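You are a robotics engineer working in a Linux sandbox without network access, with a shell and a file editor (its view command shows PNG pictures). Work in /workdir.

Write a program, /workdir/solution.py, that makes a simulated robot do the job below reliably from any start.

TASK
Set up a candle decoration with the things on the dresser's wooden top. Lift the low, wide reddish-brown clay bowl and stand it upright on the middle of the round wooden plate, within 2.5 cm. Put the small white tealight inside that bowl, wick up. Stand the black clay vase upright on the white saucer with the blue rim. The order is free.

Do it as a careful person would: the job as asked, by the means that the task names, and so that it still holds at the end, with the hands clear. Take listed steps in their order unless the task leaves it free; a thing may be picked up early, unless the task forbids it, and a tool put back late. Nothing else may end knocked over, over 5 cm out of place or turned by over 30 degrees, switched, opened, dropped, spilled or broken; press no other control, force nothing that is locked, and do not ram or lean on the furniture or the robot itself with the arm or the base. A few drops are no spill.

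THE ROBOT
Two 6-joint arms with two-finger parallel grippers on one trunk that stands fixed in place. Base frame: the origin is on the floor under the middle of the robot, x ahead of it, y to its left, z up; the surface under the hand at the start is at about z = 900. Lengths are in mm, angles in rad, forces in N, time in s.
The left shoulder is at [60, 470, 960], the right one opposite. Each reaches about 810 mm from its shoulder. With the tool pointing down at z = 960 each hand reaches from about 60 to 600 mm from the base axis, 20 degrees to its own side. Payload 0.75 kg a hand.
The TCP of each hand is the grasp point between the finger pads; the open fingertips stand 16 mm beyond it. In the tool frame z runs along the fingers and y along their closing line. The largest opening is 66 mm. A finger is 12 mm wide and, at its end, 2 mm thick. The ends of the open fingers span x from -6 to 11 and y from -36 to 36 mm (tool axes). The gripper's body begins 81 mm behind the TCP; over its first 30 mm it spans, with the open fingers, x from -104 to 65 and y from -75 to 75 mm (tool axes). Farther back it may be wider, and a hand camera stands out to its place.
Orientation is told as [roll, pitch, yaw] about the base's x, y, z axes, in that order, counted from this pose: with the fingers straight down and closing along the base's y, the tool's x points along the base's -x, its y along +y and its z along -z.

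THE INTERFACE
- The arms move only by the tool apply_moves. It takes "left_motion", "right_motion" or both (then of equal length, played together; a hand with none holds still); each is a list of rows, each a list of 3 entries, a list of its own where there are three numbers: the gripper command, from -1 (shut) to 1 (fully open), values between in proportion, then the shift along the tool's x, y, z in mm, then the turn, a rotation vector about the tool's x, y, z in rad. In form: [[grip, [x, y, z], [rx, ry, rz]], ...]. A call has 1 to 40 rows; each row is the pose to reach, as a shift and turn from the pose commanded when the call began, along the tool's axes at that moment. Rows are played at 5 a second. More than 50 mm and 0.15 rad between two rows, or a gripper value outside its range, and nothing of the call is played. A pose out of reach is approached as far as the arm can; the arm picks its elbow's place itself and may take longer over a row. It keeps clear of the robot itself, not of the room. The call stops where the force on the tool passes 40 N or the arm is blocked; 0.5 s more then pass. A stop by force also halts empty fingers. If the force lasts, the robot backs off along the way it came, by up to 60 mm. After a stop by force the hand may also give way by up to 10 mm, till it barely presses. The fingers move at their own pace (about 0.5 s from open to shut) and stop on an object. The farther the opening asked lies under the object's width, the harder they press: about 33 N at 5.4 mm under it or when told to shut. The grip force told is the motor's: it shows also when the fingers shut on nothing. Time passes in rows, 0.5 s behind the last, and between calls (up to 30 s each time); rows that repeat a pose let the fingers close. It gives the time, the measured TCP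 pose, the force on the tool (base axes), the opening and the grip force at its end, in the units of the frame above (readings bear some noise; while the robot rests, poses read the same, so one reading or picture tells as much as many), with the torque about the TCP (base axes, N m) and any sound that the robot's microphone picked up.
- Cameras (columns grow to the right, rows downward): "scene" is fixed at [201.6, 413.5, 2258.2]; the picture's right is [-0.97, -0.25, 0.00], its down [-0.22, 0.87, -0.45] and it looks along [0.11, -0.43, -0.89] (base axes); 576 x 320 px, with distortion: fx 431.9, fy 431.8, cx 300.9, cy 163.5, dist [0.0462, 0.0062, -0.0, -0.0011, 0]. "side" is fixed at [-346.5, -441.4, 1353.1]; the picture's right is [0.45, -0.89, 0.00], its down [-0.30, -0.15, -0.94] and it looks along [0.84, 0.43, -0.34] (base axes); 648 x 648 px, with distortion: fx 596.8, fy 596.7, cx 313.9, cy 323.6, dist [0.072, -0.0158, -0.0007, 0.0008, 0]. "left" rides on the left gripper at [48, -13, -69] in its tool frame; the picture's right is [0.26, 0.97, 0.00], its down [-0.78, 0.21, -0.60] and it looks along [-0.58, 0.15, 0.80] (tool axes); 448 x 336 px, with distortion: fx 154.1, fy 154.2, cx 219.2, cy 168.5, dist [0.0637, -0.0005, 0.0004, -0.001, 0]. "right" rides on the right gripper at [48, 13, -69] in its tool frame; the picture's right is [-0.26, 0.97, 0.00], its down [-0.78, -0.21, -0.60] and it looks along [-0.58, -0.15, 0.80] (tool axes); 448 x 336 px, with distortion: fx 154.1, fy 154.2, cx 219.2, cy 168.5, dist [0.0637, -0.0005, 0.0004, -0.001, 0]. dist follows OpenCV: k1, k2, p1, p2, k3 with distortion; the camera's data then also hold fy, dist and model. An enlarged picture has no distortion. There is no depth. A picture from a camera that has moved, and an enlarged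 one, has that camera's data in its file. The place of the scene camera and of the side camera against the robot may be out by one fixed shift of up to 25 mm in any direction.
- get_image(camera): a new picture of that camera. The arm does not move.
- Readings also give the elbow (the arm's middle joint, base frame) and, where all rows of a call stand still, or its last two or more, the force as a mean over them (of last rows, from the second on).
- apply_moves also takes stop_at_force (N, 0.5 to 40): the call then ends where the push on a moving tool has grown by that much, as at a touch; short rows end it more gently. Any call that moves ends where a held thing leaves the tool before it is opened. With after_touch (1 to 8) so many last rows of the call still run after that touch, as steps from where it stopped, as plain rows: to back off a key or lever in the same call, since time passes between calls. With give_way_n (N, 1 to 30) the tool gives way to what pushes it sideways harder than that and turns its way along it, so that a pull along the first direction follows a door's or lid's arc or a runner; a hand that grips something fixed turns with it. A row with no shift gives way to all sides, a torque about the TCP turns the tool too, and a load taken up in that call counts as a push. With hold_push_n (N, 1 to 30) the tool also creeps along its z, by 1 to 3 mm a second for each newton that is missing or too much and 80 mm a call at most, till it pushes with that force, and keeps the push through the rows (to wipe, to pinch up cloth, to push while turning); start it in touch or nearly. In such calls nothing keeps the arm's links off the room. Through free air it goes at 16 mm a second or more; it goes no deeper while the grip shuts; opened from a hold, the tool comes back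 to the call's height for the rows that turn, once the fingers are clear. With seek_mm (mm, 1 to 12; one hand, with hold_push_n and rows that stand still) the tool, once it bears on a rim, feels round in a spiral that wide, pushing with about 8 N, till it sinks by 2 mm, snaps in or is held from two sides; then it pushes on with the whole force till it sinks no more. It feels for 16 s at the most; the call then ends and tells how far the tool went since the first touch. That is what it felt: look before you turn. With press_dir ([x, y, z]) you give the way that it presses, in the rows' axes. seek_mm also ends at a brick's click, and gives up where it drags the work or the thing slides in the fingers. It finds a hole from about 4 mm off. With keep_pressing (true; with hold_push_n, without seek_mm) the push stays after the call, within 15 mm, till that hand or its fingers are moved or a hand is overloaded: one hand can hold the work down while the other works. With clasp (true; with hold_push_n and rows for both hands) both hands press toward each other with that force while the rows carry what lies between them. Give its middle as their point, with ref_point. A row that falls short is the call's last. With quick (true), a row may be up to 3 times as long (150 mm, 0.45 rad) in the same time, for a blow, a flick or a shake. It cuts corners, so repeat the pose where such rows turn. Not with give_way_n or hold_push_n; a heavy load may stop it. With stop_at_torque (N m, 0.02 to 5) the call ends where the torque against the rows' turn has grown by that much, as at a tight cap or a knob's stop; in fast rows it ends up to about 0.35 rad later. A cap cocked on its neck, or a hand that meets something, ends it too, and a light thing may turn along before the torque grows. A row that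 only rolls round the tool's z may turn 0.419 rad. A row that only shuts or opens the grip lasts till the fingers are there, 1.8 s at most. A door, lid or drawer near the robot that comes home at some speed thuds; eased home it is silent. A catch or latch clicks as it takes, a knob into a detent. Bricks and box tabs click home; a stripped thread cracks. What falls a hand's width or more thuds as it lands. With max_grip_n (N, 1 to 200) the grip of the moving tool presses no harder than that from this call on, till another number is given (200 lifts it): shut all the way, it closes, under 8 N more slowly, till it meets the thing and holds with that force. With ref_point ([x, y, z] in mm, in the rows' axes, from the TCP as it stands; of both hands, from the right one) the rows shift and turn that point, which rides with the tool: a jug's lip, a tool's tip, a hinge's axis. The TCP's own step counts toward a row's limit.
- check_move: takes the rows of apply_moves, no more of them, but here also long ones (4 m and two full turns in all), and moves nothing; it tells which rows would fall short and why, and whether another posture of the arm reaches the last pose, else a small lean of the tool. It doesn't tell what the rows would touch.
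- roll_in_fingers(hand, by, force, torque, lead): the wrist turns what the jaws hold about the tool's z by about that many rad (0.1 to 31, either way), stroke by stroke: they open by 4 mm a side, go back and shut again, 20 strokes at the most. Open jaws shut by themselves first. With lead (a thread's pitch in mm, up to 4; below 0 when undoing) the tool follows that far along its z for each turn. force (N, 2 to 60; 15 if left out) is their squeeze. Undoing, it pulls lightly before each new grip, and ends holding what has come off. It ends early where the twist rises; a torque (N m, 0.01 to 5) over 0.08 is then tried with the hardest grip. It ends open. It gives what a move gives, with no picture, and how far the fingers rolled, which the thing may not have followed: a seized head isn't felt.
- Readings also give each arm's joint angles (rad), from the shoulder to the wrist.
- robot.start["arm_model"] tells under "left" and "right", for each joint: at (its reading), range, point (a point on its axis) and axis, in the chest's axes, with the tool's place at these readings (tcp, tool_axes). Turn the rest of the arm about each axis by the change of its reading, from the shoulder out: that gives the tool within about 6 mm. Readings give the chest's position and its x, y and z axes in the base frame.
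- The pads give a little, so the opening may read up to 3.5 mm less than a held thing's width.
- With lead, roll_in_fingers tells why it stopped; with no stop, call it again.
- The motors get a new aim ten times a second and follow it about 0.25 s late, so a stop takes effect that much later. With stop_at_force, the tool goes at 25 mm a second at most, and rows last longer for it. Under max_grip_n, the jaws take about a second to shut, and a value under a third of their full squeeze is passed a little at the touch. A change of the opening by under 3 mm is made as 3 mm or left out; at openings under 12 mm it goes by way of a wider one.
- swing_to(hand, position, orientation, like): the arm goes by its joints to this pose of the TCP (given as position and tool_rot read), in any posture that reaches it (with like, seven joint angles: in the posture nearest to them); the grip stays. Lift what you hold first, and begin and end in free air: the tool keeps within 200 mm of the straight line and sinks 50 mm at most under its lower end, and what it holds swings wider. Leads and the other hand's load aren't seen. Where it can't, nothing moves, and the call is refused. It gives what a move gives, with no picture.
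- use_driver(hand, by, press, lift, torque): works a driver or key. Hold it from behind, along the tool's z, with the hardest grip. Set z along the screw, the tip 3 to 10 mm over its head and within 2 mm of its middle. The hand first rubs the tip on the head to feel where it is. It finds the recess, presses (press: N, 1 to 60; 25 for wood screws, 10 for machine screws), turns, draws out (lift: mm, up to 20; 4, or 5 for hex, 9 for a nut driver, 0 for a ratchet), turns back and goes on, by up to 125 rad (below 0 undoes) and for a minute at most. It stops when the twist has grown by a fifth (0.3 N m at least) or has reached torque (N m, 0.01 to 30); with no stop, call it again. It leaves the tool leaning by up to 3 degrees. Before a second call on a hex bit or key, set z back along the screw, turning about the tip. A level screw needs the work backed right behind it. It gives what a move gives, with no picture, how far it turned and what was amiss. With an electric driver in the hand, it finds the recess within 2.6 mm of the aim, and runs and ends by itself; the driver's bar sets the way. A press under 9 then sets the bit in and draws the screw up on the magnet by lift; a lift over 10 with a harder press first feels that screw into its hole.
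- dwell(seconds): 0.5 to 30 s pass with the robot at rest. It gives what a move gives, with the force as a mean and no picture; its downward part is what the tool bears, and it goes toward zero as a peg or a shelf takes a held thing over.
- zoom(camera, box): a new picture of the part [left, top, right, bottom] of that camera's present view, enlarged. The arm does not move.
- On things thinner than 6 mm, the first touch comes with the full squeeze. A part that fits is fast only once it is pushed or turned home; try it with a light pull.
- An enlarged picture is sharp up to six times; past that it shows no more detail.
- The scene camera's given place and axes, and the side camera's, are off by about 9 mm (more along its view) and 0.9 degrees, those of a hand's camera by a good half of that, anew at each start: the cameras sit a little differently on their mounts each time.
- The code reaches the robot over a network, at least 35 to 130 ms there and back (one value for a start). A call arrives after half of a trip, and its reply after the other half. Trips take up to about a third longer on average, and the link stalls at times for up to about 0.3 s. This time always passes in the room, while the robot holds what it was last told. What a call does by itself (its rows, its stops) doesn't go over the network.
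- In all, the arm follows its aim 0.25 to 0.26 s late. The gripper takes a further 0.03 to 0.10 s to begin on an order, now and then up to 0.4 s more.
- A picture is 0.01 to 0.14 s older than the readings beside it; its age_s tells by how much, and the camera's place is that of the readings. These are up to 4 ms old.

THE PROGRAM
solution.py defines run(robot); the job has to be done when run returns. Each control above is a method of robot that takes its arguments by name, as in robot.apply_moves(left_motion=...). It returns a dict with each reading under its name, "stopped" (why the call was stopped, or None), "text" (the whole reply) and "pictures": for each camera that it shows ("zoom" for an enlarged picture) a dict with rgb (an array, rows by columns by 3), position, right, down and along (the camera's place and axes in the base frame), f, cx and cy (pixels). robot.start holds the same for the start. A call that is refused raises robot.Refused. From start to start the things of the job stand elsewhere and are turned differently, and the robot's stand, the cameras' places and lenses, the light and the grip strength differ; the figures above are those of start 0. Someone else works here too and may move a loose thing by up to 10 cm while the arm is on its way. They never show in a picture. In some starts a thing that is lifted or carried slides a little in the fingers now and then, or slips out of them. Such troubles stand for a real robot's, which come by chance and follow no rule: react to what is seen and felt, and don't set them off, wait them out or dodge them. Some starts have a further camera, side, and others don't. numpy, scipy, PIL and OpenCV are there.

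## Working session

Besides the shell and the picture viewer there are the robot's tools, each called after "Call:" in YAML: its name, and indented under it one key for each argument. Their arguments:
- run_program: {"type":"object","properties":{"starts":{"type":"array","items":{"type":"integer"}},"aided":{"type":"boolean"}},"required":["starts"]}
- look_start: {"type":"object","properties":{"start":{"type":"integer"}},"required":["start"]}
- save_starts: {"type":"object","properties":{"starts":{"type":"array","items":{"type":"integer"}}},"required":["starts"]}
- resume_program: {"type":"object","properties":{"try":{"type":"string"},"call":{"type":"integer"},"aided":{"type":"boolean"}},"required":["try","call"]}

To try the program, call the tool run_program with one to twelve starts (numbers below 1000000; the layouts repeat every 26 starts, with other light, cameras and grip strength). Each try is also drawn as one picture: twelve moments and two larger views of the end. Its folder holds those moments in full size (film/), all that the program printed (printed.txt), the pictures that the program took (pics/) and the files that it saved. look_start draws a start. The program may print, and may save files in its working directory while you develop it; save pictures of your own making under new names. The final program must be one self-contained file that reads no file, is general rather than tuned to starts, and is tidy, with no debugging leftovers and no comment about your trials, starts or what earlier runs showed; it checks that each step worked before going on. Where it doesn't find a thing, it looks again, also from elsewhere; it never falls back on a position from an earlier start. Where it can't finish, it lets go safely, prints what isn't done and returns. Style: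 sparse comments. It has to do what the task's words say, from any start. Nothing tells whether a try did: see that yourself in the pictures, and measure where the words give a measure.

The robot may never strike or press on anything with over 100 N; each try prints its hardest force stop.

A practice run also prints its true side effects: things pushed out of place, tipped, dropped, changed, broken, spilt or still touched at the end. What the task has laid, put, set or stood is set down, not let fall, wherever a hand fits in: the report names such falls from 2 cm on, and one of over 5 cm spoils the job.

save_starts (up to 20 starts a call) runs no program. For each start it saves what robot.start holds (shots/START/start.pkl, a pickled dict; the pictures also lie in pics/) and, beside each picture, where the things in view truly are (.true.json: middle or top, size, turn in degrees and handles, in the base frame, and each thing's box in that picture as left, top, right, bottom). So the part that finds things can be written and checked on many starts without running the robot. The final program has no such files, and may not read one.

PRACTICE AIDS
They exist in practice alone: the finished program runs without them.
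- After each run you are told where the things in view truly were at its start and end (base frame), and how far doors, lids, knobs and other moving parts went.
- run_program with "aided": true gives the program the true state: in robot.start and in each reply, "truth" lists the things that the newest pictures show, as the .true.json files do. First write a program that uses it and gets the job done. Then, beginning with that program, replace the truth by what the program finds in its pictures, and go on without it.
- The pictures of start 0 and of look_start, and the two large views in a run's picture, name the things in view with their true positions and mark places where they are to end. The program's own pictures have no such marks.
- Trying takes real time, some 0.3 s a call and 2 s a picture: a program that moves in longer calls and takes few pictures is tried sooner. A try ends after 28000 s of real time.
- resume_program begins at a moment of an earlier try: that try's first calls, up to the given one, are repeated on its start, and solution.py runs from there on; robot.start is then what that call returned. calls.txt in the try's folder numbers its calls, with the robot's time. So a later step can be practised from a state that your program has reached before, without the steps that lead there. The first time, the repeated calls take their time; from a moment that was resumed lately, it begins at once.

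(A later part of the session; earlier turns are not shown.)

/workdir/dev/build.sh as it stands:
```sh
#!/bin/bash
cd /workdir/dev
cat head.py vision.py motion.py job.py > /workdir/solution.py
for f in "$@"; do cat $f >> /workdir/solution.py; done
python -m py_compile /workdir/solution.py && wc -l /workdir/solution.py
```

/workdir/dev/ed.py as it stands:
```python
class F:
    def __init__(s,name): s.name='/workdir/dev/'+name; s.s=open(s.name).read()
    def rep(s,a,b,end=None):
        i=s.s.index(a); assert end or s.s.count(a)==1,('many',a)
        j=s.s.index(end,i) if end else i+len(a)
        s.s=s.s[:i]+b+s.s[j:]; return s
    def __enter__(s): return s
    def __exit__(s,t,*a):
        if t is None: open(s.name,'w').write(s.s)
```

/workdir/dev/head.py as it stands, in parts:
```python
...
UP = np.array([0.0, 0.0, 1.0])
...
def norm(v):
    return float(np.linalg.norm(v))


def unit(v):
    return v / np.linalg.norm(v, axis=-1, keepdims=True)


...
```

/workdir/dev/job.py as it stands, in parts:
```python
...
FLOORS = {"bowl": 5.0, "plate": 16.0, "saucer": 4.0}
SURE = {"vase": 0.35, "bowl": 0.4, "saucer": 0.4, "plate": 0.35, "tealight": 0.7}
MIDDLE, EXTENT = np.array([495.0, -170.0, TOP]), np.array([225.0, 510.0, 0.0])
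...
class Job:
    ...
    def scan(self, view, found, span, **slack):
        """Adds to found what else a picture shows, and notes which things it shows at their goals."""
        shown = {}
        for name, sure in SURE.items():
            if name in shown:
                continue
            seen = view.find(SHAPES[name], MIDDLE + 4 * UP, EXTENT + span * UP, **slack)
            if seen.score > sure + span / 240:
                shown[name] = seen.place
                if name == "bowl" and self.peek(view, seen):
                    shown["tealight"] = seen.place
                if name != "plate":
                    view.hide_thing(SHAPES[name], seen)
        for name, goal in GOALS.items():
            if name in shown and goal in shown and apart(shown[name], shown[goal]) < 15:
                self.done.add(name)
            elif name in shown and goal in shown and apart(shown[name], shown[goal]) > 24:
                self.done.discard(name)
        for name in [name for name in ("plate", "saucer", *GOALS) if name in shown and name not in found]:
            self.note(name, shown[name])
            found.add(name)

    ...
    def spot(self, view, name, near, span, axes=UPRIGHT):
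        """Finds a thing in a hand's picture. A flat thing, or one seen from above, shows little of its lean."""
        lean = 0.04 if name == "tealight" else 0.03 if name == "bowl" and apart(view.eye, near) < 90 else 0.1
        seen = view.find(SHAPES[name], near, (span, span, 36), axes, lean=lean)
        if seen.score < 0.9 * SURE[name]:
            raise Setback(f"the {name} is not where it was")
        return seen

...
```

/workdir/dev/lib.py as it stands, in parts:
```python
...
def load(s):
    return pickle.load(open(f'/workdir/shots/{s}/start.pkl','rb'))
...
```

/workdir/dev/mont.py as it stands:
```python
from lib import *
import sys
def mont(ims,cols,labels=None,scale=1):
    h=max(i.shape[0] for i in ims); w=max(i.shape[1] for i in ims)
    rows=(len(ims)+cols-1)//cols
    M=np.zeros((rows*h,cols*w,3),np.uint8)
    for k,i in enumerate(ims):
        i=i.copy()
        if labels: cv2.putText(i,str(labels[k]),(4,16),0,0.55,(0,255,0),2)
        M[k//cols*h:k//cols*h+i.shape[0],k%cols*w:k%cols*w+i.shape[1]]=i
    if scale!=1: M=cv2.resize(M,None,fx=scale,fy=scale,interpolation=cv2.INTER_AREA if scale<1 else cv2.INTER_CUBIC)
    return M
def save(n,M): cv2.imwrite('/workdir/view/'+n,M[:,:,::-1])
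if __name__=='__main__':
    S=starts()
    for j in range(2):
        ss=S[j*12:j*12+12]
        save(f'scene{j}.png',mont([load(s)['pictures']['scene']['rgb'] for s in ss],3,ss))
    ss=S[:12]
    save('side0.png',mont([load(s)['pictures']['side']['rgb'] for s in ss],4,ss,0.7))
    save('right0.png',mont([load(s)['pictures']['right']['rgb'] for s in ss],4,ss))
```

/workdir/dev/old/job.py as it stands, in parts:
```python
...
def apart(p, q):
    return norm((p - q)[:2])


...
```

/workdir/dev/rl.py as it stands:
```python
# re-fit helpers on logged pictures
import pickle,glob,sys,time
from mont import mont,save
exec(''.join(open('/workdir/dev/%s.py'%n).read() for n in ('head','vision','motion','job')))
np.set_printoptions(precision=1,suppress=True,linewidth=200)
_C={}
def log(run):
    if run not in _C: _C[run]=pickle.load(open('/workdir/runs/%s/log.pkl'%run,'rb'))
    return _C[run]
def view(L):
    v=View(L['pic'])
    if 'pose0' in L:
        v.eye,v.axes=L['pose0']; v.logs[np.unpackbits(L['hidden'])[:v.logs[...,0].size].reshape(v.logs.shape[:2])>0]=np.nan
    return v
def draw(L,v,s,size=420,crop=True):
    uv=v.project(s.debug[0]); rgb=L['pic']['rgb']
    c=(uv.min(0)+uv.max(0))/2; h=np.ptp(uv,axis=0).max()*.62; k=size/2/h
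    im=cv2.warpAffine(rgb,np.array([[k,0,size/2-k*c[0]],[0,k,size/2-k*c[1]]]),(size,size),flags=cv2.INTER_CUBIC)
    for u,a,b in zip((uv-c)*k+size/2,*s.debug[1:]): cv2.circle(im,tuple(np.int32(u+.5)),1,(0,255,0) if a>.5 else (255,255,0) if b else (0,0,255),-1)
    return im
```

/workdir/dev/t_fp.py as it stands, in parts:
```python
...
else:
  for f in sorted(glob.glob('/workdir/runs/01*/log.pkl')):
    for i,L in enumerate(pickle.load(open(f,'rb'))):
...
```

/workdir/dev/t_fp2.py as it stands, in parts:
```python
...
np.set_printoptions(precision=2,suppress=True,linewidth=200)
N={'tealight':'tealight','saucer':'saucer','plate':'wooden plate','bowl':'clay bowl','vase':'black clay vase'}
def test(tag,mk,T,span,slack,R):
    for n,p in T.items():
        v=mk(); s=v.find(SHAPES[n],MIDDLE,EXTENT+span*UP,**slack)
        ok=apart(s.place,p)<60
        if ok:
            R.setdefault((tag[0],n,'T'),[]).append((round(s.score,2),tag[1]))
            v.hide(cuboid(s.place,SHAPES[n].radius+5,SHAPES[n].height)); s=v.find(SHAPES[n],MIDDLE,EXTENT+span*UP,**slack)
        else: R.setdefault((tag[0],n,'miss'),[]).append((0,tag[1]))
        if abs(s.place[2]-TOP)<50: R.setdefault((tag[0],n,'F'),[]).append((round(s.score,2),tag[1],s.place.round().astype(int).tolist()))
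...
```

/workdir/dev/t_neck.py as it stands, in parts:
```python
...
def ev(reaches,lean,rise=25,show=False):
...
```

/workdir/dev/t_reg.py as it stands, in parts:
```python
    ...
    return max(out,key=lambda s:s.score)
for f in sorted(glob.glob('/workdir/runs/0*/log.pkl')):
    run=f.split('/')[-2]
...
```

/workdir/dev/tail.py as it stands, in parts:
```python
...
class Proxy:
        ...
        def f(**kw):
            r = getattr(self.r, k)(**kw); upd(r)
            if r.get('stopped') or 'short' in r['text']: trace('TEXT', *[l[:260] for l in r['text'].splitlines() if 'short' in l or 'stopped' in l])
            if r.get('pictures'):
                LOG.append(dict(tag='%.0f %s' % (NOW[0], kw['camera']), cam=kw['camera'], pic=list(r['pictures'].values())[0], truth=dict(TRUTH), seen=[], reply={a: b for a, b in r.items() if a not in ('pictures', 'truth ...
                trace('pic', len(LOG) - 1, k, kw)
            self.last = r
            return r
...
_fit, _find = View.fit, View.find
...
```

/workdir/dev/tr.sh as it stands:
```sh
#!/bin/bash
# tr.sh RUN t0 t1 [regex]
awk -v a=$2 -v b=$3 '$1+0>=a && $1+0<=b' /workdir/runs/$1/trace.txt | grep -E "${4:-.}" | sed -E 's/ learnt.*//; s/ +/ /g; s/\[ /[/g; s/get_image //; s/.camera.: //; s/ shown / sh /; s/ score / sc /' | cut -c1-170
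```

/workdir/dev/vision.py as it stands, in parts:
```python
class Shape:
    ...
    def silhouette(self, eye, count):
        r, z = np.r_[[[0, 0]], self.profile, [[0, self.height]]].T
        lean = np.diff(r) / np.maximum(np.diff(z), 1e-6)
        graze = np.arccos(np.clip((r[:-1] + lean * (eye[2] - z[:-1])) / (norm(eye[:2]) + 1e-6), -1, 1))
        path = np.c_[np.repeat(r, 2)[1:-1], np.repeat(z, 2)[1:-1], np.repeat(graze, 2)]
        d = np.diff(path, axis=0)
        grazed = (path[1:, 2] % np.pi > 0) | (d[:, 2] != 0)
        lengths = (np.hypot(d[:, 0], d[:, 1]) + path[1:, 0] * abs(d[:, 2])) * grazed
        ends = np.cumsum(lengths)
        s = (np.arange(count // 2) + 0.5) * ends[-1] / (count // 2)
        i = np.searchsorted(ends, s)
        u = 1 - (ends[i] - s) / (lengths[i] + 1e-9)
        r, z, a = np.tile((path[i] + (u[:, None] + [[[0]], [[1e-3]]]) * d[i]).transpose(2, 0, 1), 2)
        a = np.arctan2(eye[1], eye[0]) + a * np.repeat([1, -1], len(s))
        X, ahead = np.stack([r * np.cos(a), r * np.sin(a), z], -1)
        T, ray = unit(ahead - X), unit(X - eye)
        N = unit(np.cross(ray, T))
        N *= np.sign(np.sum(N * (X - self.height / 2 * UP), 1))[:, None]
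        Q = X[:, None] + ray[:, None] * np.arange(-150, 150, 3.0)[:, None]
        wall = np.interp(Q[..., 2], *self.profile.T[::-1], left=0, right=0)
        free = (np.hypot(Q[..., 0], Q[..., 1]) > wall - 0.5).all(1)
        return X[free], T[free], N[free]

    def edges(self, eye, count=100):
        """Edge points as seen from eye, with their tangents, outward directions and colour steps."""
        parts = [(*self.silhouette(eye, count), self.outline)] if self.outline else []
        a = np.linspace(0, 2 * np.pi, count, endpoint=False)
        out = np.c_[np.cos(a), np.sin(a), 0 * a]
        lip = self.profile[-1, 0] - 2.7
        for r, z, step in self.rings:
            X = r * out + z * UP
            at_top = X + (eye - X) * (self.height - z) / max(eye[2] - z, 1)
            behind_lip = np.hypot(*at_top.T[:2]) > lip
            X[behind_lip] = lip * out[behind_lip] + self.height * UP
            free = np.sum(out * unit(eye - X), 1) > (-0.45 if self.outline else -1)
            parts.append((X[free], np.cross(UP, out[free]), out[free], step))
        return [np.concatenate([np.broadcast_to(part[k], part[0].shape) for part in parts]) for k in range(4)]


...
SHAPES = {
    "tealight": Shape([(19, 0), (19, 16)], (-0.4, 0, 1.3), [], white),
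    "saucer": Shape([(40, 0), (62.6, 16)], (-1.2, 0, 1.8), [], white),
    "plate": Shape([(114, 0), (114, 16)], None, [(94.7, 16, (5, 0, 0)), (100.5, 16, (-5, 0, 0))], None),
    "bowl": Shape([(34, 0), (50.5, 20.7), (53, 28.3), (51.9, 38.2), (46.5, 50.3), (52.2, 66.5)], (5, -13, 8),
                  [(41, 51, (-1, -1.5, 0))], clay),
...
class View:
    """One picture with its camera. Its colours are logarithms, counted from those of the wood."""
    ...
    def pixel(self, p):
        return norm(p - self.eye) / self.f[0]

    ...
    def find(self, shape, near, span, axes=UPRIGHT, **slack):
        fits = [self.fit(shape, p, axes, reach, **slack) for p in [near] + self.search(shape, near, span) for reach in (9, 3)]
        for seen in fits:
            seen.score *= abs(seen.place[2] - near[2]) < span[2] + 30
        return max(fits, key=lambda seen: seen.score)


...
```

```bash
cd /workdir && dev/tr.sh 018_start10 205 295 'seen|SETB|true vase|true saucer|##|fingers|touch|go r' | head -80
```

```text
 206.3 go r [383.7 -489.9 1088.7] tilt 50 roll 0 w 301 miss [-0.1 0.1 1.1] F 13 gap 36.0
 206.3 seen vase [502.8 -477.3 879.8] lean [-0.3 -0.2] sh 0.73 fit 0.70 sc 0.61 err [-13.2 8.7 -20.2]
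 207.7 fingers r 66 -> 66.0 0.0 miss [-0.6 0.8 0.5]
 209.1 go r [418.8 -475. 1073. ] tilt 50 roll 0 w 293 miss [-0.6 0. -0.1] F 8 gap 66.0
 209.1 seen vase [500.9 -480.5 903.9] lean [1.7 7.5] sh 0.90 fit 0.78 sc 0.74 err [-15.1 5.5 3.9]
 211.0 go r [372. -474.4 1072.7] tilt 50 roll 0 w 303 miss [0.4 0.9 0.1] F 11 gap 66.0
 212.1 go r [391.6 -481. 1088.7] tilt 50 roll 0 w 327 miss [-0.1 -1. 1.5] F 13 gap 66.0
 212.1 seen vase [521.6 -478. 900.7] lean [0.5 -1.8] sh 1.00 fit 0.74 sc 0.74 err [5.6 8. 0.7]
 213.8 go r [432.5 -477.9 1073. ] tilt 50 roll 0 w 332 miss [-0.7 -0.4 -1.1] F 12 gap 66.0
 213.8 seen vase [516.1 -483.1 900.8] lean [-0.1 0.9] sh 0.88 fit 0.77 sc 0.73 err [0.1 2.9 0.8]
 215.6 go r [478.3 -481.7 1058.8] tilt 50 roll 0 w 356 miss [0.6 0.7 0.1] F 14 gap 66.0
 215.6 seen vase [518.8 -485.4 899.9] lean [0.1 -0.1] sh 0.73 fit 0.72 sc 0.62 err [2.8 0.6 -0.1]
 217.6 go r [525.4 -485.9 1043. ] tilt 50 roll 0 w 383 miss [-0.8 0.6 -0.5] F 12 gap 66.0
 219.9 true vase [516.0, -484.0, 993.0] 1 [900.0, 1087.0]
 219.9 fingers r 0 -> 48.6 29.5 miss [-1.1 2.7 -1.3]
 221.5 true vase [515.0, -483.0, 1016.0] 3 [920.0, 1111.0]
 221.5 go r [526.5 -488.6 1072.3] tilt 50 roll 0 w 402 miss [0.1 -0.7 6.2] F 17 gap 48.6
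 223.3 true vase [504.0, -461.0, 994.0] 3 [898.0, 1090.0]
 223.3 go r [507.5 -460. 1068.7] tilt 50 roll 0 w 385 miss [-0.1 1.1 -3.3] F 15 gap 53.4
 224.3 true vase [503.0, -459.0, 997.0] 3 [902.0, 1092.0]
 224.3 go r [507.5 -460. 1074.7] tilt 50 roll 0 w 388 miss [1.2 -0.2 -0.4] F 18 gap 53.4
 224.3 ## set_down right 6 16
 225.1 true vase [502.0, -460.0, 994.0] 2 [899.0, 1089.0]
 226.0 touch r [507.6 -460. 1072.1] lowest 1037.1 F [-13. -1. -3.]
 228.8 true vase [505.0, -463.0, 993.0] 0 [900.0, 1086.0]
 228.8 fingers r 66 -> 65.6 0.0 miss [-0.1 0.1 0.9]
 231.0 go r [432.1 -461.4 1097.4] tilt 50 roll 0 w 354 miss [0.7 -1.2 -1.2] F 14 gap 65.6
 231.0 SETBACK the vase slid in the fingers
 231.0 ## recover
 233.1 go r [279.8 -464.9 1125. ] tilt 50 roll 0 w 311 miss [1.3 0.3 3.2] F 7 gap 65.6
 235.7 go r [189.9 -470. 1125. ] tilt 0 roll 0 w 405 miss [-1.2 0.4 -1.4] F 16 gap 65.6
 235.7 ## survey
 235.7 seen vase [501.7 -474.9 898.5] lean [0. 0.] sh 1.00 fit 0.80 sc 0.80 err [-3.3 -11.9 -1.5]
 235.7 seen bowl [560.2 -166.4 901.2] lean [-0. -0.] sh 1.00 fit 0.66 sc 0.66 err [-0.8 -7.4 -14.8]
 235.7 seen tealight [564.8 -156.6 906.5] lean [0. -4.2] sh 1.00 fit 1.00 sc 1.00 err [1.8 -7.6 -14.5]
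 235.7 seen saucer [417.4 -318. 917.3] lean [0. 0.] sh 1.00 fit 1.00 sc 1.00 err [-2.6 -12. 17.3]
 235.7 seen plate [559.1 -167.4 900.2] lean [-0.1 0. ] sh 1.00 fit 0.63 sc 0.63 err [-0.9 -11.4 0.2]
 235.7 ## stand right vase
 235.7 ## take right vase [417.4 -318. 900. ]
 239.2 go r [279.9 -472.4 1125. ] tilt 50 roll 0 w 314 miss [0. 0.5 -1.6] F 13 gap 65.6
 240.8 go r [371.1 -473.4 1088.7] tilt 50 roll 0 w 310 miss [0.5 0.1 -1.5] F 11 gap 65.6
 240.8 seen vase [497.2 -467.2 883.7] lean [-2.8 2.3] sh 0.88 fit 0.78 sc 0.74 err [-7.8 -4.2 -16.3]
 242.8 go r [422.3 -459.5 1073. ] tilt 50 roll 0 w 324 miss [0.4 0.3 0.3] F 13 gap 65.6
 242.8 seen vase [505.1 -460.7 900.7] lean [0.2 0.6] sh 0.88 fit 0.84 sc 0.80 err [0.1 2.3 0.7]
 244.6 go r [466.4 -462.1 1058.8] tilt 50 roll 0 w 347 miss [-0. -0.4 0.1] F 15 gap 65.6
 244.6 seen vase [506.9 -463. 899.8] lean [0.1 0.3] sh 0.73 fit 0.84 sc 0.73 err [1.9 0. -0.2]
 246.3 go r [514.7 -463.3 1043. ] tilt 50 roll 0 w 376 miss [-0.2 -0.8 0.2] F 15 gap 65.6
 248.8 fingers r 0 -> 47.9 31.9 miss [-0.6 0.7 -0.1]
 250.2 true vase [504.0, -462.0, 1016.0] 1 [922.0, 1110.0]
 250.2 go r [515.3 -463.9 1071.1] tilt 50 roll 0 w 394 miss [-0.3 0. 5.2] F 18 gap 47.9
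 251.4 true vase [485.0, -433.0, 1015.0] 1 [922.0, 1109.0]
 251.4 go r [495.4 -435.1 1067.4] tilt 50 roll 0 w 379 miss [-1.2 0. 2.3] F 19 gap 47.9
 259.5 seen vase [494. -428.4 888.5] lean [0.3 -0.1] sh 1.00 fit 0.70 sc 0.70 err [10. 3.6 -32.5]
 259.5 seen saucer [423.9 -293.8 873. ] lean [1.1 0.3] sh 1.00 fit 1.00 sc 1.00 err [3.9 12.2 -27. ]
 260.9 true vase [486.0, -433.0, 1024.0] 0 [931.0, 1117.0]
 260.9 go r [496.6 -435.2 1075. ] tilt 50 roll 0 w 383 miss [-0.1 0.2 1.2] F 18 gap 47.9
 260.9 seen vase [498.7 -434.9 926.9] lean [-1.5 -1.1] sh 1.00 fit 0.71 sc 0.71 err [12.7 -2.9 -4.1]
 260.9 seen saucer [424.9 -297.5 899.6] lean [0. -0.1] sh 1.00 fit 1.00 sc 1.00 err [4.9 8.5 -0.4]
 262.7 true vase [470.0, -402.0, 1025.0] 0 [932.0, 1118.0]
 262.7 go r [480.1 -404.6 1075.5] tilt 50 roll 0 w 374 miss [-1. -0.3 0.6] F 19 gap 47.9
 262.7 seen vase [479.6 -401.1 929.3] lean [-0.4 -0.4] sh 1.00 fit 0.74 sc 0.74 err [9.6 0.9 -2.7]
 262.7 seen saucer [424. -297.7 899. ] lean [-0. 0.2] sh 1.00 fit 1.00 sc 1.00 err [4. 8.3 -1. ]
 264.6 true vase [453.0, -371.0, 1023.0] 0 [930.0, 1116.0]
 264.6 go r [464.6 -373.5 1072.8] tilt 50 roll 0 w 365 miss [0.1 -0. -0.4] F 19 gap 47.9
 264.6 seen vase [461.8 -367.7 929.2] lean [0.2 -0.4] sh 1.00 fit 0.74 sc 0.74 err [8.8 3.3 -0.8]
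 264.6 seen saucer [423.8 -296.1 900.5] lean [0.2 0. ] sh 0.94 fit 1.00 sc 0.98 err [3.8 9.9 0.5]
 266.5 true vase [437.0, -341.0, 1022.0] 0 [929.0, 1115.0]
 266.5 go r [448.1 -342.5 1072.5] tilt 50 roll 0 w 359 miss [0.3 1. 0.7] F 18 gap 47.9
 266.5 seen vase [444.2 -337.5 928.5] lean [0.6 -0.2] sh 1.00 fit 0.75 sc 0.75 err [7.2 3.5 -0.5]
 266.5 seen saucer [424.1 -297.5 898.9] lean [-0.1 0.1] sh 0.85 fit 1.00 sc 0.93 err [4.1 8.5 -1.1]
 268.4 true vase [421.0, -309.0, 1020.0] 0 [927.0, 1113.0]
 268.4 go r [432. -312.3 1070.5] tilt 50 roll 0 w 355 miss [-0.1 -0. -0.1] F 17 gap 47.9
 268.4 seen vase [427.9 -305.7 929.2] lean [0.9 -0.1] sh 1.00 fit 0.79 sc 0.79 err [6.9 3.3 2.2]
 268.4 seen saucer [424.1 -296.8 900.2] lean [0. 0.1] sh 0.81 fit 1.00 sc 0.91 err [4.1 9.2 0.2]
 269.7 true vase [416.0, -301.0, 1020.0] 0 [927.0, 1113.0]
 269.7 go r [428.3 -303.3 1070. ] tilt 50 roll 0 w 355 miss [0.7 0.2 -0.3] F 13 gap 47.9
 269.7 seen vase [423. -296.2 929.2] lean [1.1 -0. ] sh 1.00 fit 0.80 sc 0.80 err [7. 3.8 2.2]
 269.7 seen saucer [424.4 -297.2 899.9] lean [-0.1 -0.1] sh 0.81 fit 1.00 sc 0.91 err [4.4 8.8 -0.1]
 269.7 ## set_down right 24.7235325336274 12
 271.2 true vase [417.0, -300.0, 1007.0] 0 [914.0, 1100.0]
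```

```bash
cd /workdir/dev && sed -e "s#runs/01\*/log.pkl#runs/018_start1[0245]/log.pkl#; s/round(s.score,2)/round(float(s.score),2)/g" t_fp.py > t_fp2.py; sed -e "s#runs/01\*/log.pkl#runs/017*/log.pkl#; s/round(s.score,2)/round(float(s.score),2)/g" t_fp.py > t_fp3.py; export OMP_NUM_THREADS=1; (timeout 570 python t_fp3.py hand > /tmp/fp3.txt 2>&1 &); time timeout 570 python t_fp2.py hand > /tmp/fp2.txt 2>&1; sleep 5; cut -c1-220 /tmp/fp2.txt /tmp/fp3.txt
```

```text
('hand', 'bowl', 'F') 40 [(0.34, '018_start14:7', [523, -214, 918]), (0.34, '018_start14:29', [603, -8, 882]), (0.31, '018_start12:19', [497, -654, 931])]
('hand', 'bowl', 'T') 32 [(0.31, '018_start12:21'), (0.33, '018_start12:20'), (0.34, '018_start10:32')]
('hand', 'bowl', 'miss') 8
('hand', 'plate', 'F') 40 [(0.38, '018_start14:7', [411, -270, 876]), (0.37, '018_start14:33', [594, -624, 904]), (0.37, '018_start14:28', [704, 148, 876])]
('hand', 'plate', 'T') 39 [(0.26, '018_start10:28'), (0.32, '018_start10:26'), (0.41, '018_start10:31')]
('hand', 'plate', 'miss') 1
('hand', 'saucer', 'F') 40 [(0.31, '018_start10:32', [570, -467, 924]), (0.29, '018_start12:11', [548, -266, 935]), (0.28, '018_start10:26', [708, -674, 918])]
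('hand', 'saucer', 'T') 28 [(0.29, '018_start10:41'), (0.34, '018_start12:22'), (0.34, '018_start14:39')]
('hand', 'saucer', 'miss') 12
('hand', 'tealight', 'F') 35 [(0.66, '018_start14:7', [359, -119, 943]), (0.64, '018_start10:41', [416, -401, 853]), (0.64, '018_start10:39', [373, -281, 926])]
('hand', 'tealight', 'T') 1 [(1.0, '018_start14:7')]
('hand', 'tealight', 'miss') 39
('hand', 'vase', 'F') 40 [(0.59, '018_start14:7', [495, -455, 881]), (0.4, '018_start10:23', [649, -404, 921]), (0.37, '018_start10:22', [584, -315, 920])]
('hand', 'vase', 'T') 35 [(0.5, '018_start10:22'), (0.51, '018_start12:11'), (0.57, '018_start10:23')]
('hand', 'vase', 'miss') 5
('zoom', 'bowl', 'F') 17 [(0.52, '018_start14:3', [668, 2, 884]), (0.51, '018_start14:11', [667, 2, 886]), (0.5, '018_start14:5', [668, 1, 885])]
('zoom', 'bowl', 'T') 15 [(0.72, '018_start15:2'), (0.72, '018_start15:6'), (0.73, '018_start15:16')]
('zoom', 'bowl', 'miss') 2
('zoom', 'plate', 'F') 17 [(0.31, '018_start14:41', [653, 208, 899]), (0.3, '018_start14:11', [652, 208, 900]), (0.29, '018_start14:18', [652, 207, 900])]
('zoom', 'plate', 'T') 16 [(0.66, '018_start10:2'), (0.66, '018_start10:42'), (0.66, '018_start10:5')]
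('zoom', 'plate', 'miss') 1
('zoom', 'saucer', 'F') 17 [(0.26, '018_start12:23', [663, -410, 901]), (0.26, '018_start10:30', [590, -325, 900]), (0.25, '018_start10:5', [590, -325, 900])]
('zoom', 'saucer', 'T') 16 [(0.31, '018_start10:42'), (0.4, '018_start12:23'), (0.47, '018_start14:4')]
('zoom', 'saucer', 'miss') 1
('zoom', 'tealight', 'F') 17 [(0.5, '018_start14:5', [437, 343, 900]), (0.49, '018_start14:41', [290, -216, 897]), (0.46, '018_start14:11', [526, -466, 902])]
('zoom', 'tealight', 'T') 9 [(0.92, '018_start15:11'), (0.93, '018_start15:2'), (0.94, '018_start15:16')]
('zoom', 'tealight', 'miss') 8
('zoom', 'vase', 'F') 17 [(0.59, '018_start12:2', [300, -546, 899]), (0.53, '018_start12:23', [305, -544, 900]), (0.41, '018_start14:3', [667, 1, 899])]
('zoom', 'vase', 'T') 16 [(0.64, '018_start12:23'), (0.65, '018_start14:3'), (0.65, '018_start14:41')]
('zoom', 'vase', 'miss') 1
real	6m32.300s
user	5m15.244s
sys	1m5.855s
```

```bash
cd /workdir/dev && cat > t2.py <<'EOF'
from rl import *
ims=[];labs=[]
for run,i,n,p in [('018_start12',2,'vase',[300,-546,899]),('018_start12',23,'vase',[305,-544,900]),('018_start14',3,'bowl',[668,2,884]),('018_start14',3,'vase',[667,1,899])]:
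    L=log(run)[i]; v=view(L)
    s=v.find(SHAPES[n],np.array(p,float),(8,8,0),rise=6,lean=.005); ims.append(draw(L,v,s,330)); labs.append('%s %.2f %.2f'%(n,s.score,s.fitting))
    t=[x for x in L['seen'] if x[0]==n][0]
    s=v.find(SHAPES[n],t[1],(8,8,0),rise=6,lean=.005); ims.append(draw(L,v,s,330)); labs.append('true %.2f %.2f'%(s.score,s.fitting))
save('a.png',mont(ims,4,labs))
EOF
python t2.py
```

```text
(no output)
```

View /workdir/view/a.png

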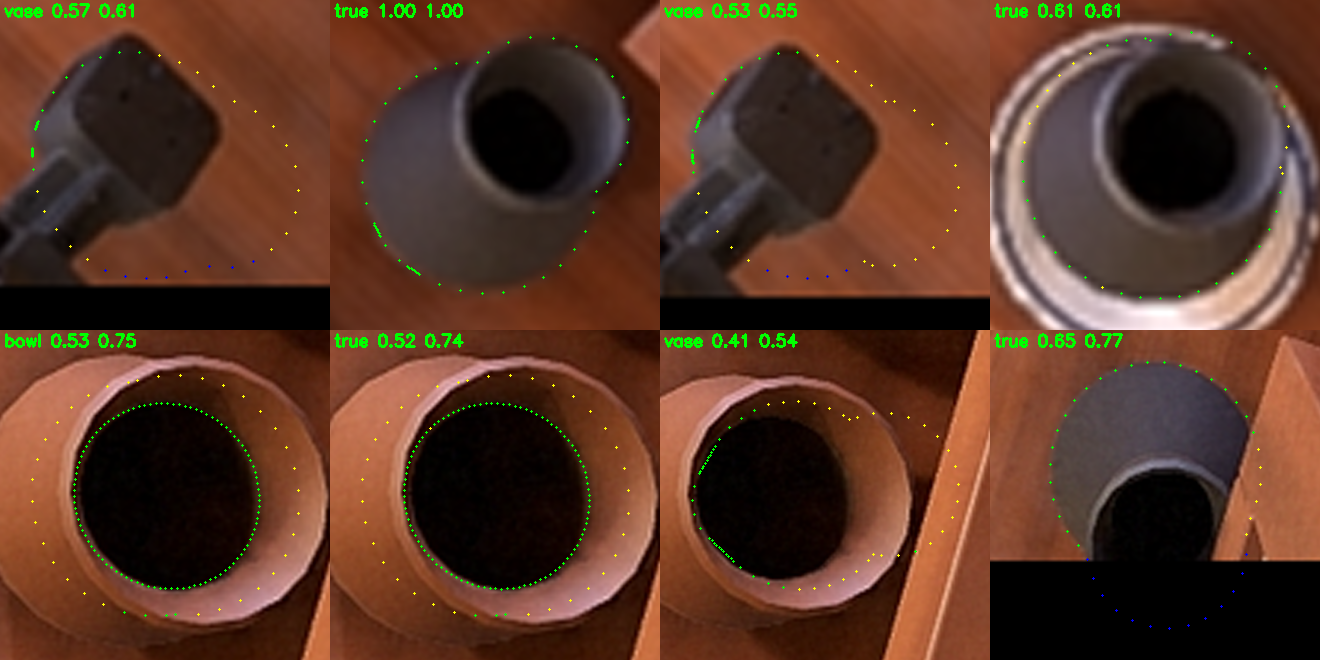

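```bash
cd /workdir/dev && cp vision.py vision_018.py && python - <<'EOF'
from ed import F
with F('vision.py') as f:
    f.rep('''        d = np.diff(path, axis=0)
        grazed = (path[1:, 2] % np.pi > 0) | (d[:, 2] != 0)
        lengths = (np.hypot(d[:, 0], d[:, 1]) + path[1:, 0] * abs(d[:, 2])) * grazed
''','''        d, (r, z, a) = np.diff(path, axis=0), path.T
        rays = unit(np.c_[r * np.cos(a) - norm(eye[:2]), r * np.sin(a), z - eye[2]])
        along_wall = norm(eye) * np.linalg.norm(np.diff(rays, axis=0), axis=1) * (a[1:] % np.pi > 0)
        lengths = np.where(d[:, 2] == 0, along_wall, r[1:] * abs(d[:, 2]))
''')
    f.rep('''        a = np.linspace(0, 2 * np.pi, count, endpoint=False)
''','''        a = np.linspace(0, 2 * np.pi, count * 2 // 3 if self.outline else count, endpoint=False)
''')
EOF
python t2.py; cat > t3.py <<'EOF'
from t_neck import *
ev((9,3),.03); ev((9,3),.02)
EOF
python t3.py; python t_reg.py | tail -12
```

```text
89
(9, 3) 0.03 25 mean [-0.4 -0.2  1.3] xy rms 2.0 max 7.8 z sd 1.9 max 10.7 lean rms 2.0 max 6.3 fit mean 0.91 min 0.79 score min 0.66
(9, 3) 0.02 25 mean [-0.1 -0.1  1.4] xy rms 2.2 max 8.7 z sd 2.1 max 10.7 lean rms 1.1 max 2.4 fit mean 0.90 min 0.79 score min 0.67
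015_start5 25 vase [0.39, 0.49, 6.26, 2.76, 3.1, 0.25, 7.79]
tealight 105 mean [0.98 0.99 7.32 7.31 1.15 1.24 0.11] min [0.57 0.62] max [17.18 17.18  3.    4.81  4.16]
bowl^ 25 mean [0.78 0.84 5.31 5.21 1.76 1.29 1.1 ] min [0.62 0.74] max [9.9  9.9  5.07 4.8  5.15]
bowl 111 mean [ 0.75  0.8  11.11 11.13  4.17  4.17  0.44] min [0.31 0.39] max [46.38 46.33 16.93 16.93  4.21]
plate 56 mean [ 0.89  0.89 11.72 11.72  0.95  0.96  0.02] min [0.83 0.83] max [27.9  27.91  5.2   5.2   0.14]
vase 143 mean [0.77 0.79 9.73 9.76 1.75 1.82 0.33] min [0.39 0.49] max [34.06 34.03 14.45 14.43  7.79]
saucer 82 mean [ 0.89  0.92 11.98 11.99  0.69  0.69  0.09] min [0.63 0.63] max [33.47 33.47  5.13  5.13  0.98]
```

View /workdir/view/a.png

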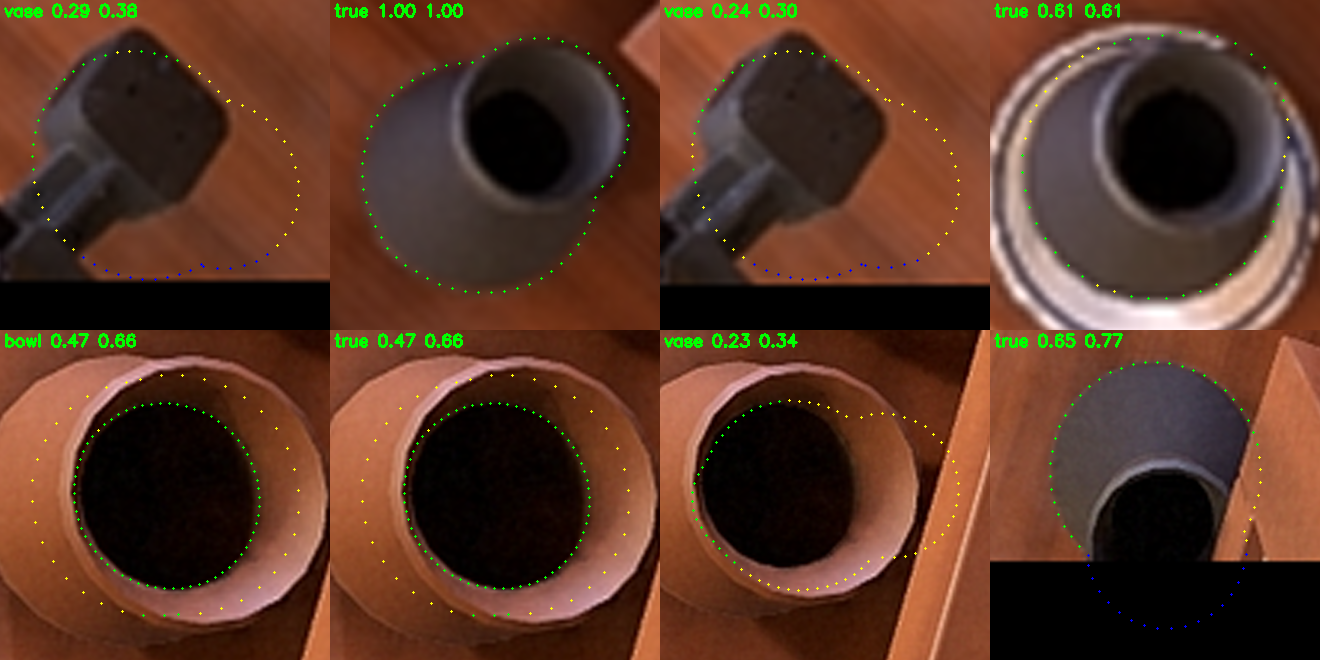

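```bash
cd /workdir/dev && python - <<'EOF'
from ed import F
with F('job.py') as f:
    f.rep('''SURE = {"vase": 0.35, "bowl": 0.4, "saucer": 0.4, "plate": 0.35, "tealight": 0.7}''','''SURE = {"vase": 0.4, "bowl": 0.52, "saucer": 0.45, "plate": 0.45, "tealight": 0.72}''')
    f.rep('''            seen = view.find(SHAPES[name], MIDDLE + 4 * UP, EXTENT + span * UP, **slack)
''','''            near, extent = (self.places[name], 50 * (1 - UP)) if name in found else (MIDDLE, EXTENT)
            seen = view.find(SHAPES[name], near + 4 * UP, extent + span * UP, **slack)
''')
    f.rep('''if seen.score > sure + span / 240:''','''if seen.score > sure + span / 480:''')
    f.rep('''seen.score < 0.9 * SURE[name]''','''seen.score < 0.85 * SURE[name]''')
    f.rep('''lean = 0.04 if name == "tealight" else 0.03 if''','''lean = 0.04 if name == "tealight" else 0.025 if''')
EOF
cat > t_scan.py <<'EOF'
from rl import *
import rl,collections
runs=[f.split('/')[-2] for f in sorted(glob.glob('/workdir/runs/0*/log.pkl')) if f.split('/')[-2]>='014'][int(sys.argv[1])::2]
S=collections.defaultdict(list); _find=View.find; got=[]
def find(v,shape,*a,**k):
    s=_find(v,shape,*a,**k); got.append((([m for m in SHAPES if SHAPES[m] is shape]+['peek'])[0],s)); return s
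View.find=find
for run in runs:
    for i,L in enumerate(log(run)):
        if L['cam']!='scene' or len(L['truth'])<5 or (i and log(run)[i-1]['cam']=='scene'): continue
        j=Job.__new__(Job); j.places,j.done={},set(); found=set(); got.clear()
        j.scan(View(L['pic']),found,0,rise=6,lean=0.005)
        T={n:np.array(t[0]) for n,t in L['truth'].items()}
        for n,s in got:
            if n=='peek': ok=apart(T['tealight'],T['bowl'])<30
            else: ok=apart(s.place,T[n])<70
            S[n,ok].append((round(float(s.score),2),run[1:].replace('start','')+':%d'%i))
        bad=[n for n in SHAPES if n not in found or apart(j.places[n],T[n])>70]
        if bad: print(run,i,'bad',[(n,n in found) for n in bad],flush=True)
    rl._C.clear()
for k in sorted(S): print(k,len(S[k]),sorted(S[k],reverse=not k[1])[:4])
EOF
export OMP_NUM_THREADS=1; (timeout 570 python t_scan.py 0 > /tmp/s0.txt 2>&1 &); time timeout 570 python t_scan.py 1 > /tmp/s1.txt 2>&1; sleep 20; cut -c1-200 /tmp/s0.txt /tmp/s1.txt
```

```text
014_start3 23 bad [('tealight', False), ('bowl', False)]
015_start5 29 bad [('tealight', False), ('bowl', False)]
('bowl', False) 1 [(0.47, '15_5:29')]
('bowl', True) 23 [(0.46, '14_3:23'), (0.66, '15_21:26'), (0.66, '18_15:16'), (0.66, '18_15:2')]
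('peek', False) 15 [(0.33, '15_21:2'), (0.32, '17_13:2'), (0.31, '15_5:8'), (0.27, '18_12:2')]
('peek', True) 7 [(0.85, '15_1:22'), (0.86, '18_12:23'), (0.94, '18_7:39'), (0.97, '17_35:23')]
('plate', True) 24 [(0.56, '15_5:2'), (0.56, '15_5:29'), (0.56, '15_5:8'), (0.6, '17_35:2')]
('saucer', True) 24 [(0.59, '18_12:23'), (0.71, '17_35:23'), (0.77, '15_5:29'), (0.78, '14_0:24')]
('tealight', False) 2 [(0.56, '15_5:29'), (0.42, '14_3:23')]
('tealight', True) 15 [(0.86, '18_7:2'), (0.89, '18_7:15'), (0.91, '18_15:11'), (0.91, '18_15:2')]
('vase', True) 24 [(0.53, '15_21:26'), (0.56, '14_3:23'), (0.56, '15_21:2'), (0.56, '18_7:15')]
015_start17 14 bad [('saucer', False)]
015_start17 31 bad [('saucer', False), ('vase', False)]
015_start17 44 bad [('tealight', False), ('saucer', False), ('bowl', False), ('vase', False)]
015_start35 21 bad [('saucer', False)]
015_start35 29 bad [('saucer', False)]
017_start11 28 bad [('tealight', False), ('bowl', False)]
018_start14 2 bad [('tealight', False)]
018_start16 2 bad [('plate', False)]
018_start16 34 bad [('plate', False)]
('bowl', True) 35 [(0.41, '17_11:28'), (0.42, '15_17:44'), (0.55, '17_17:30'), (0.61, '15_35:29')]
('peek', False) 18 [(0.43, '17_17:2'), (0.43, '15_17:2'), (0.41, '18_14:18'), (0.35, '18_14:2')]
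('peek', True) 15 [(0.67, '15_35:21'), (0.74, '17_17:30'), (0.76, '18_16:34'), (0.84, '15_35:29')]
('plate', True) 35 [(0.42, '18_16:34'), (0.43, '18_16:2'), (0.58, '15_17:14'), (0.58, '15_17:2')]
('saucer', False) 4 [(0.26, '15_35:29'), (0.26, '15_35:21'), (0.05, '15_17:44'), (0.04, '15_17:31')]
('saucer', True) 31 [(0.04, '15_17:14'), (0.65, '17_17:30'), (0.67, '14_20:21'), (0.75, '17_11:28')]
('tealight', False) 3 [(0.45, '17_11:28'), (0.4, '15_17:44'), (0.37, '18_14:2')]
('tealight', True) 17 [(0.83, '15_8:2'), (1.0, '14_20:2'), (1.0, '14_9:2'), (1.0, '15_11:12')]
('vase', True) 35 [(0.38, '15_17:44'), (0.39, '15_17:31'), (0.41, '15_17:14'), (0.55, '15_35:21')]
real	0m45.499s
user	0m39.758s
sys	0m4.521s
```

```bash
cd /workdir/dev && cat > t2.py <<'EOF'
from rl import *
ims=[];labs=[]
for run,i,n in [('014_start3',23,'bowl'),('015_start5',29,'bowl'),('017_start11',28,'bowl'),('018_start16',2,'plate'),('015_start17',31,'vase'),('018_start15',2,'bowl'),('017_start17',30,'bowl'),('015_start21',2,'vase')]:
    L=log(run)[i]; v=view(L); t=L['truth'][n]
    s=v.find(SHAPES[n],np.r_[t[0][:2],904.],(50,50,0),rise=6,lean=.005); ims.append(draw(L,v,s,330)); labs.append('%s %.2f %.2f'%(n,s.score,s.fitting))
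save('a.png',mont(ims,4,labs))
EOF
python t2.py
```

```text
(no output)
```

View /workdir/view/a.png

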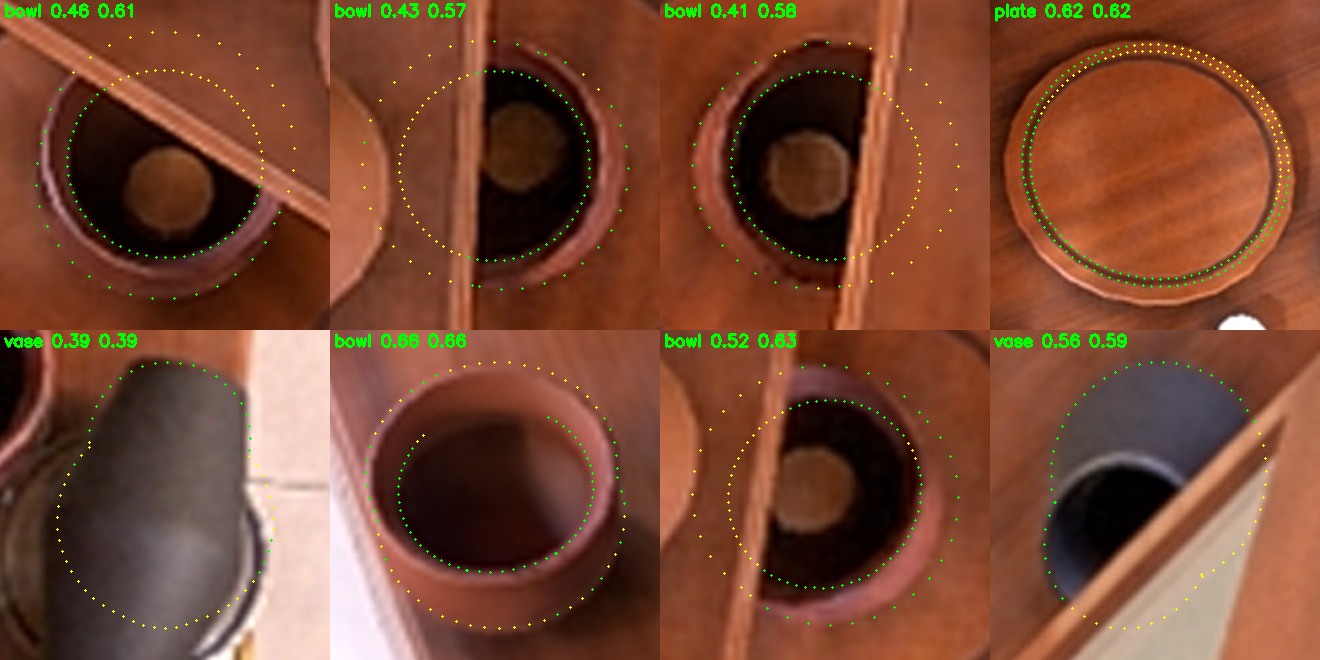

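```bash
cd /workdir/dev && cat > t2.py <<'EOF'
from rl import *
import json
print({tuple(t['size']) for f in glob.glob('/workdir/shots/*/pics/*scene.true.json') for t in (lambda j: j if isinstance(j,list) else j.get('things',[]))(json.load(open(f))) if t['name']=='wooden plate' and 'size' in t})
for f in sorted(glob.glob('/workdir/runs/0*/log.pkl')):
    run=f.split('/')[-2]
    if run<'014': continue
    L=[l for l in log(run) if l['cam']=='scene'][0]; v=view(L); t=np.r_[L['truth']['plate'][0][:2],904.]
    out=[]
    for rise,lean in ((6,.005),(25,.005),(60,.005),(60,.04)):
        s=v.find(SHAPES['plate'],t,(50,50,0),rise=rise,lean=lean); out.append('%.2f z%4.0f'%(s.score,s.place[2]-900))
    print(run,out,'px %.2f'%v.pixel(t),L['pic']['rgb'].shape)
EOF
python t2.py
```

```text
{(228.0, 228.0, 16.0)}
014_start0 ['0.80 z  -5', '0.83 z -17', '0.84 z -20', '0.86 z -19'] px 2.86 (320, 576, 3)
014_start20 ['0.79 z   1', '0.79 z  -1', '0.79 z  -1', '0.78 z  -2'] px 2.59 (320, 576, 3)
014_start3 ['0.67 z  -6', '0.68 z -10', '0.68 z -10', '0.68 z -11'] px 2.44 (320, 576, 3)
014_start9 ['0.75 z   3', '0.75 z  -4', '0.76 z  -3', '0.75 z  -3'] px 3.08 (320, 576, 3)
015_start1 ['1.00 z   3', '1.00 z   3', '1.00 z   3', '1.00 z   2'] px 2.50 (320, 576, 3)
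015_start11 ['0.60 z   3', '0.61 z   2', '0.61 z   2', '0.60 z   3'] px 3.02 (320, 576, 3)Traceback (most recent call last):
  File "/workdir/dev/t2.py", line 7, in <module>
    L=[l for l in log(run) if l['cam']=='scene'][0]; v=view(L); t=np.r_[L['truth']['plate'][0][:2],904.]
      ~~~~~~~~~~~~~~~~~~~~~~~~~~~~~~~~~~~~~~~~~~^^^
IndexError: list index out of range
```

```bash
cd /workdir/dev && cat > t2.py <<'EOF'
from rl import *
ims=[];labs=[]
for f in sorted(glob.glob('/workdir/runs/0*/log.pkl')):
    run=f.split('/')[-2]
    Ls=[l for l in log(run) if l['cam']=='scene']
    if run<'015' or not Ls: continue
    L=Ls[0]; v=view(L); t=np.r_[L['truth']['plate'][0][:2],904.]
    out=[]
    for rise,lean in ((6,.005),(25,.005),(60,.005),(60,.04)):
        s=v.find(SHAPES['plate'],t,(50,50,0),rise=rise,lean=lean); out.append('%.2f z%4.0f'%(s.score,s.place[2]-900))
    print(run,out,'px %.2f'%v.pixel(t)); 
    if s.score<.8: ims.append(draw(L,v,s,330)); labs.append('%s %.2f'%(run,s.score))
save('a.png',mont(ims[:8],4,labs))
EOF
python t2.py
```

```text
Traceback (most recent call last):
  File "/workdir/dev/t2.py", line 5, in <module>
    Ls=[l for l in log(run) if l['cam']=='scene']
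                               ~^^^^^^^
TypeError: tuple indices must be integers or slices, not str
```

View /workdir/view/a.png

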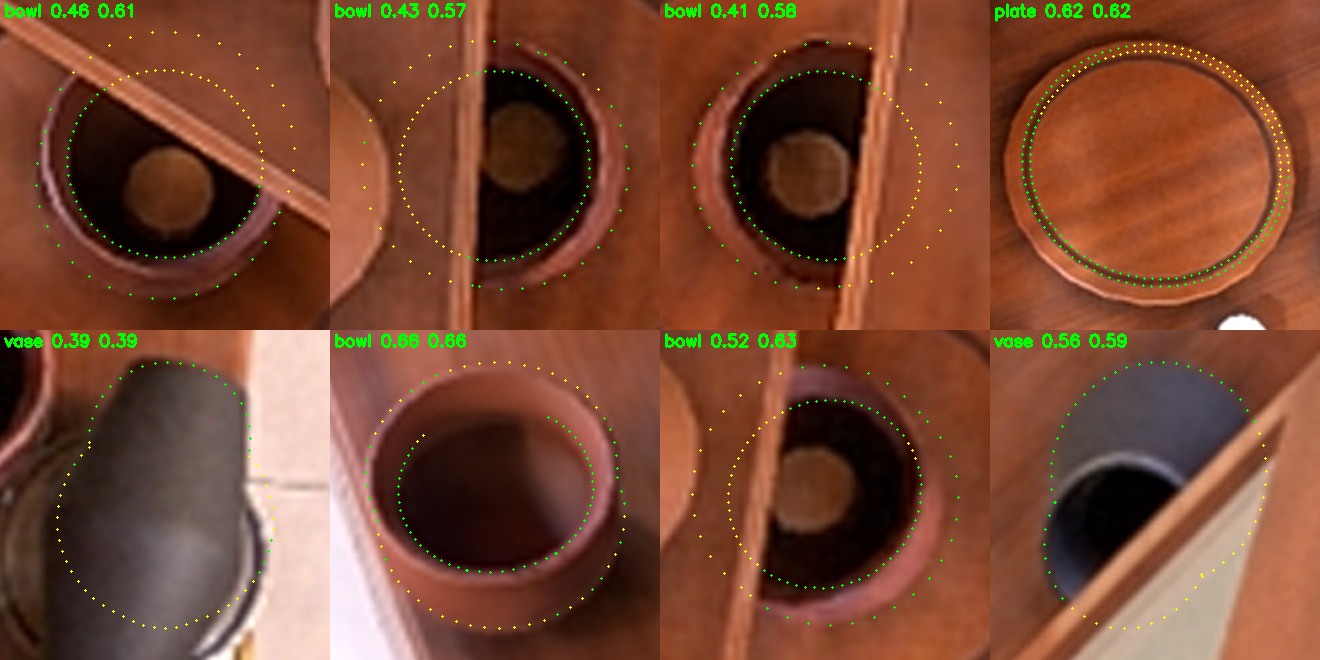

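```bash
cd /workdir/dev && sed -i "s#runs/0\*/log.pkl#runs/01[5-9]*/log.pkl#" t2.py && python t2.py
```

```text
015_start1 ['1.00 z   3', '1.00 z   3', '1.00 z   3', '1.00 z   2'] px 2.50
015_start11 ['0.60 z   3', '0.61 z   2', '0.61 z   2', '0.60 z   3'] px 3.02
015_start17 ['0.58 z   7', '0.56 z  13', '0.56 z  13', '0.53 z  26'] px 2.88
015_start21 ['0.68 z  -2', '0.68 z  -5', '0.68 z  -5', '0.68 z  -5'] px 2.55
015_start35 ['0.60 z  -5', '0.65 z -17', '0.65 z -16', '0.60 z  28'] px 2.90
015_start5 ['0.56 z   8', '0.51 z  17', '0.51 z  18', '0.53 z  26'] px 2.98
015_start8 ['0.71 z  -6', '0.72 z  -9', '0.72 z -10', '0.72 z  -9'] px 2.69
017_start11 ['0.60 z   3', '0.61 z   2', '0.61 z   2', '0.60 z   3'] px 3.02
017_start13 ['0.74 z   0', '0.75 z -11', '0.75 z -12', '0.75 z -12'] px 2.90
017_start17 ['0.58 z   7', '0.56 z  13', '0.56 z  13', '0.53 z  26'] px 2.88
017_start35 ['0.60 z  -5', '0.65 z -17', '0.65 z -16', '0.60 z  28'] px 2.90
018_start10 ['0.64 z   1', '0.67 z  -1', '0.67 z  -1', '0.66 z   3'] px 2.97
018_start12 ['0.71 z   3', '0.71 z   1', '0.71 z   1', '0.72 z   4'] px 2.96
018_start14 ['0.79 z -10', '0.79 z -15', '0.79 z -16', '0.79 z -15'] px 2.70
018_start15 ['1.00 z  -4', '1.00 z  -6', '1.00 z  -6', '1.00 z  -6'] px 2.56
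018_start16 ['0.62 z -15', '0.39 z  26', '0.39 z  27', '0.63 z  24'] px 2.24
018_start7 ['0.79 z   3', '0.79 z   3', '0.79 z   3', '0.79 z  -0'] px 2.07
```

```bash
cd /workdir/dev && ./build.sh tail.py && python t_tail.py 2>&1 | tail -3
```

```text
1068 /workdir/solution.py
can't get the fingers round the tealight
aborted
end 85
```

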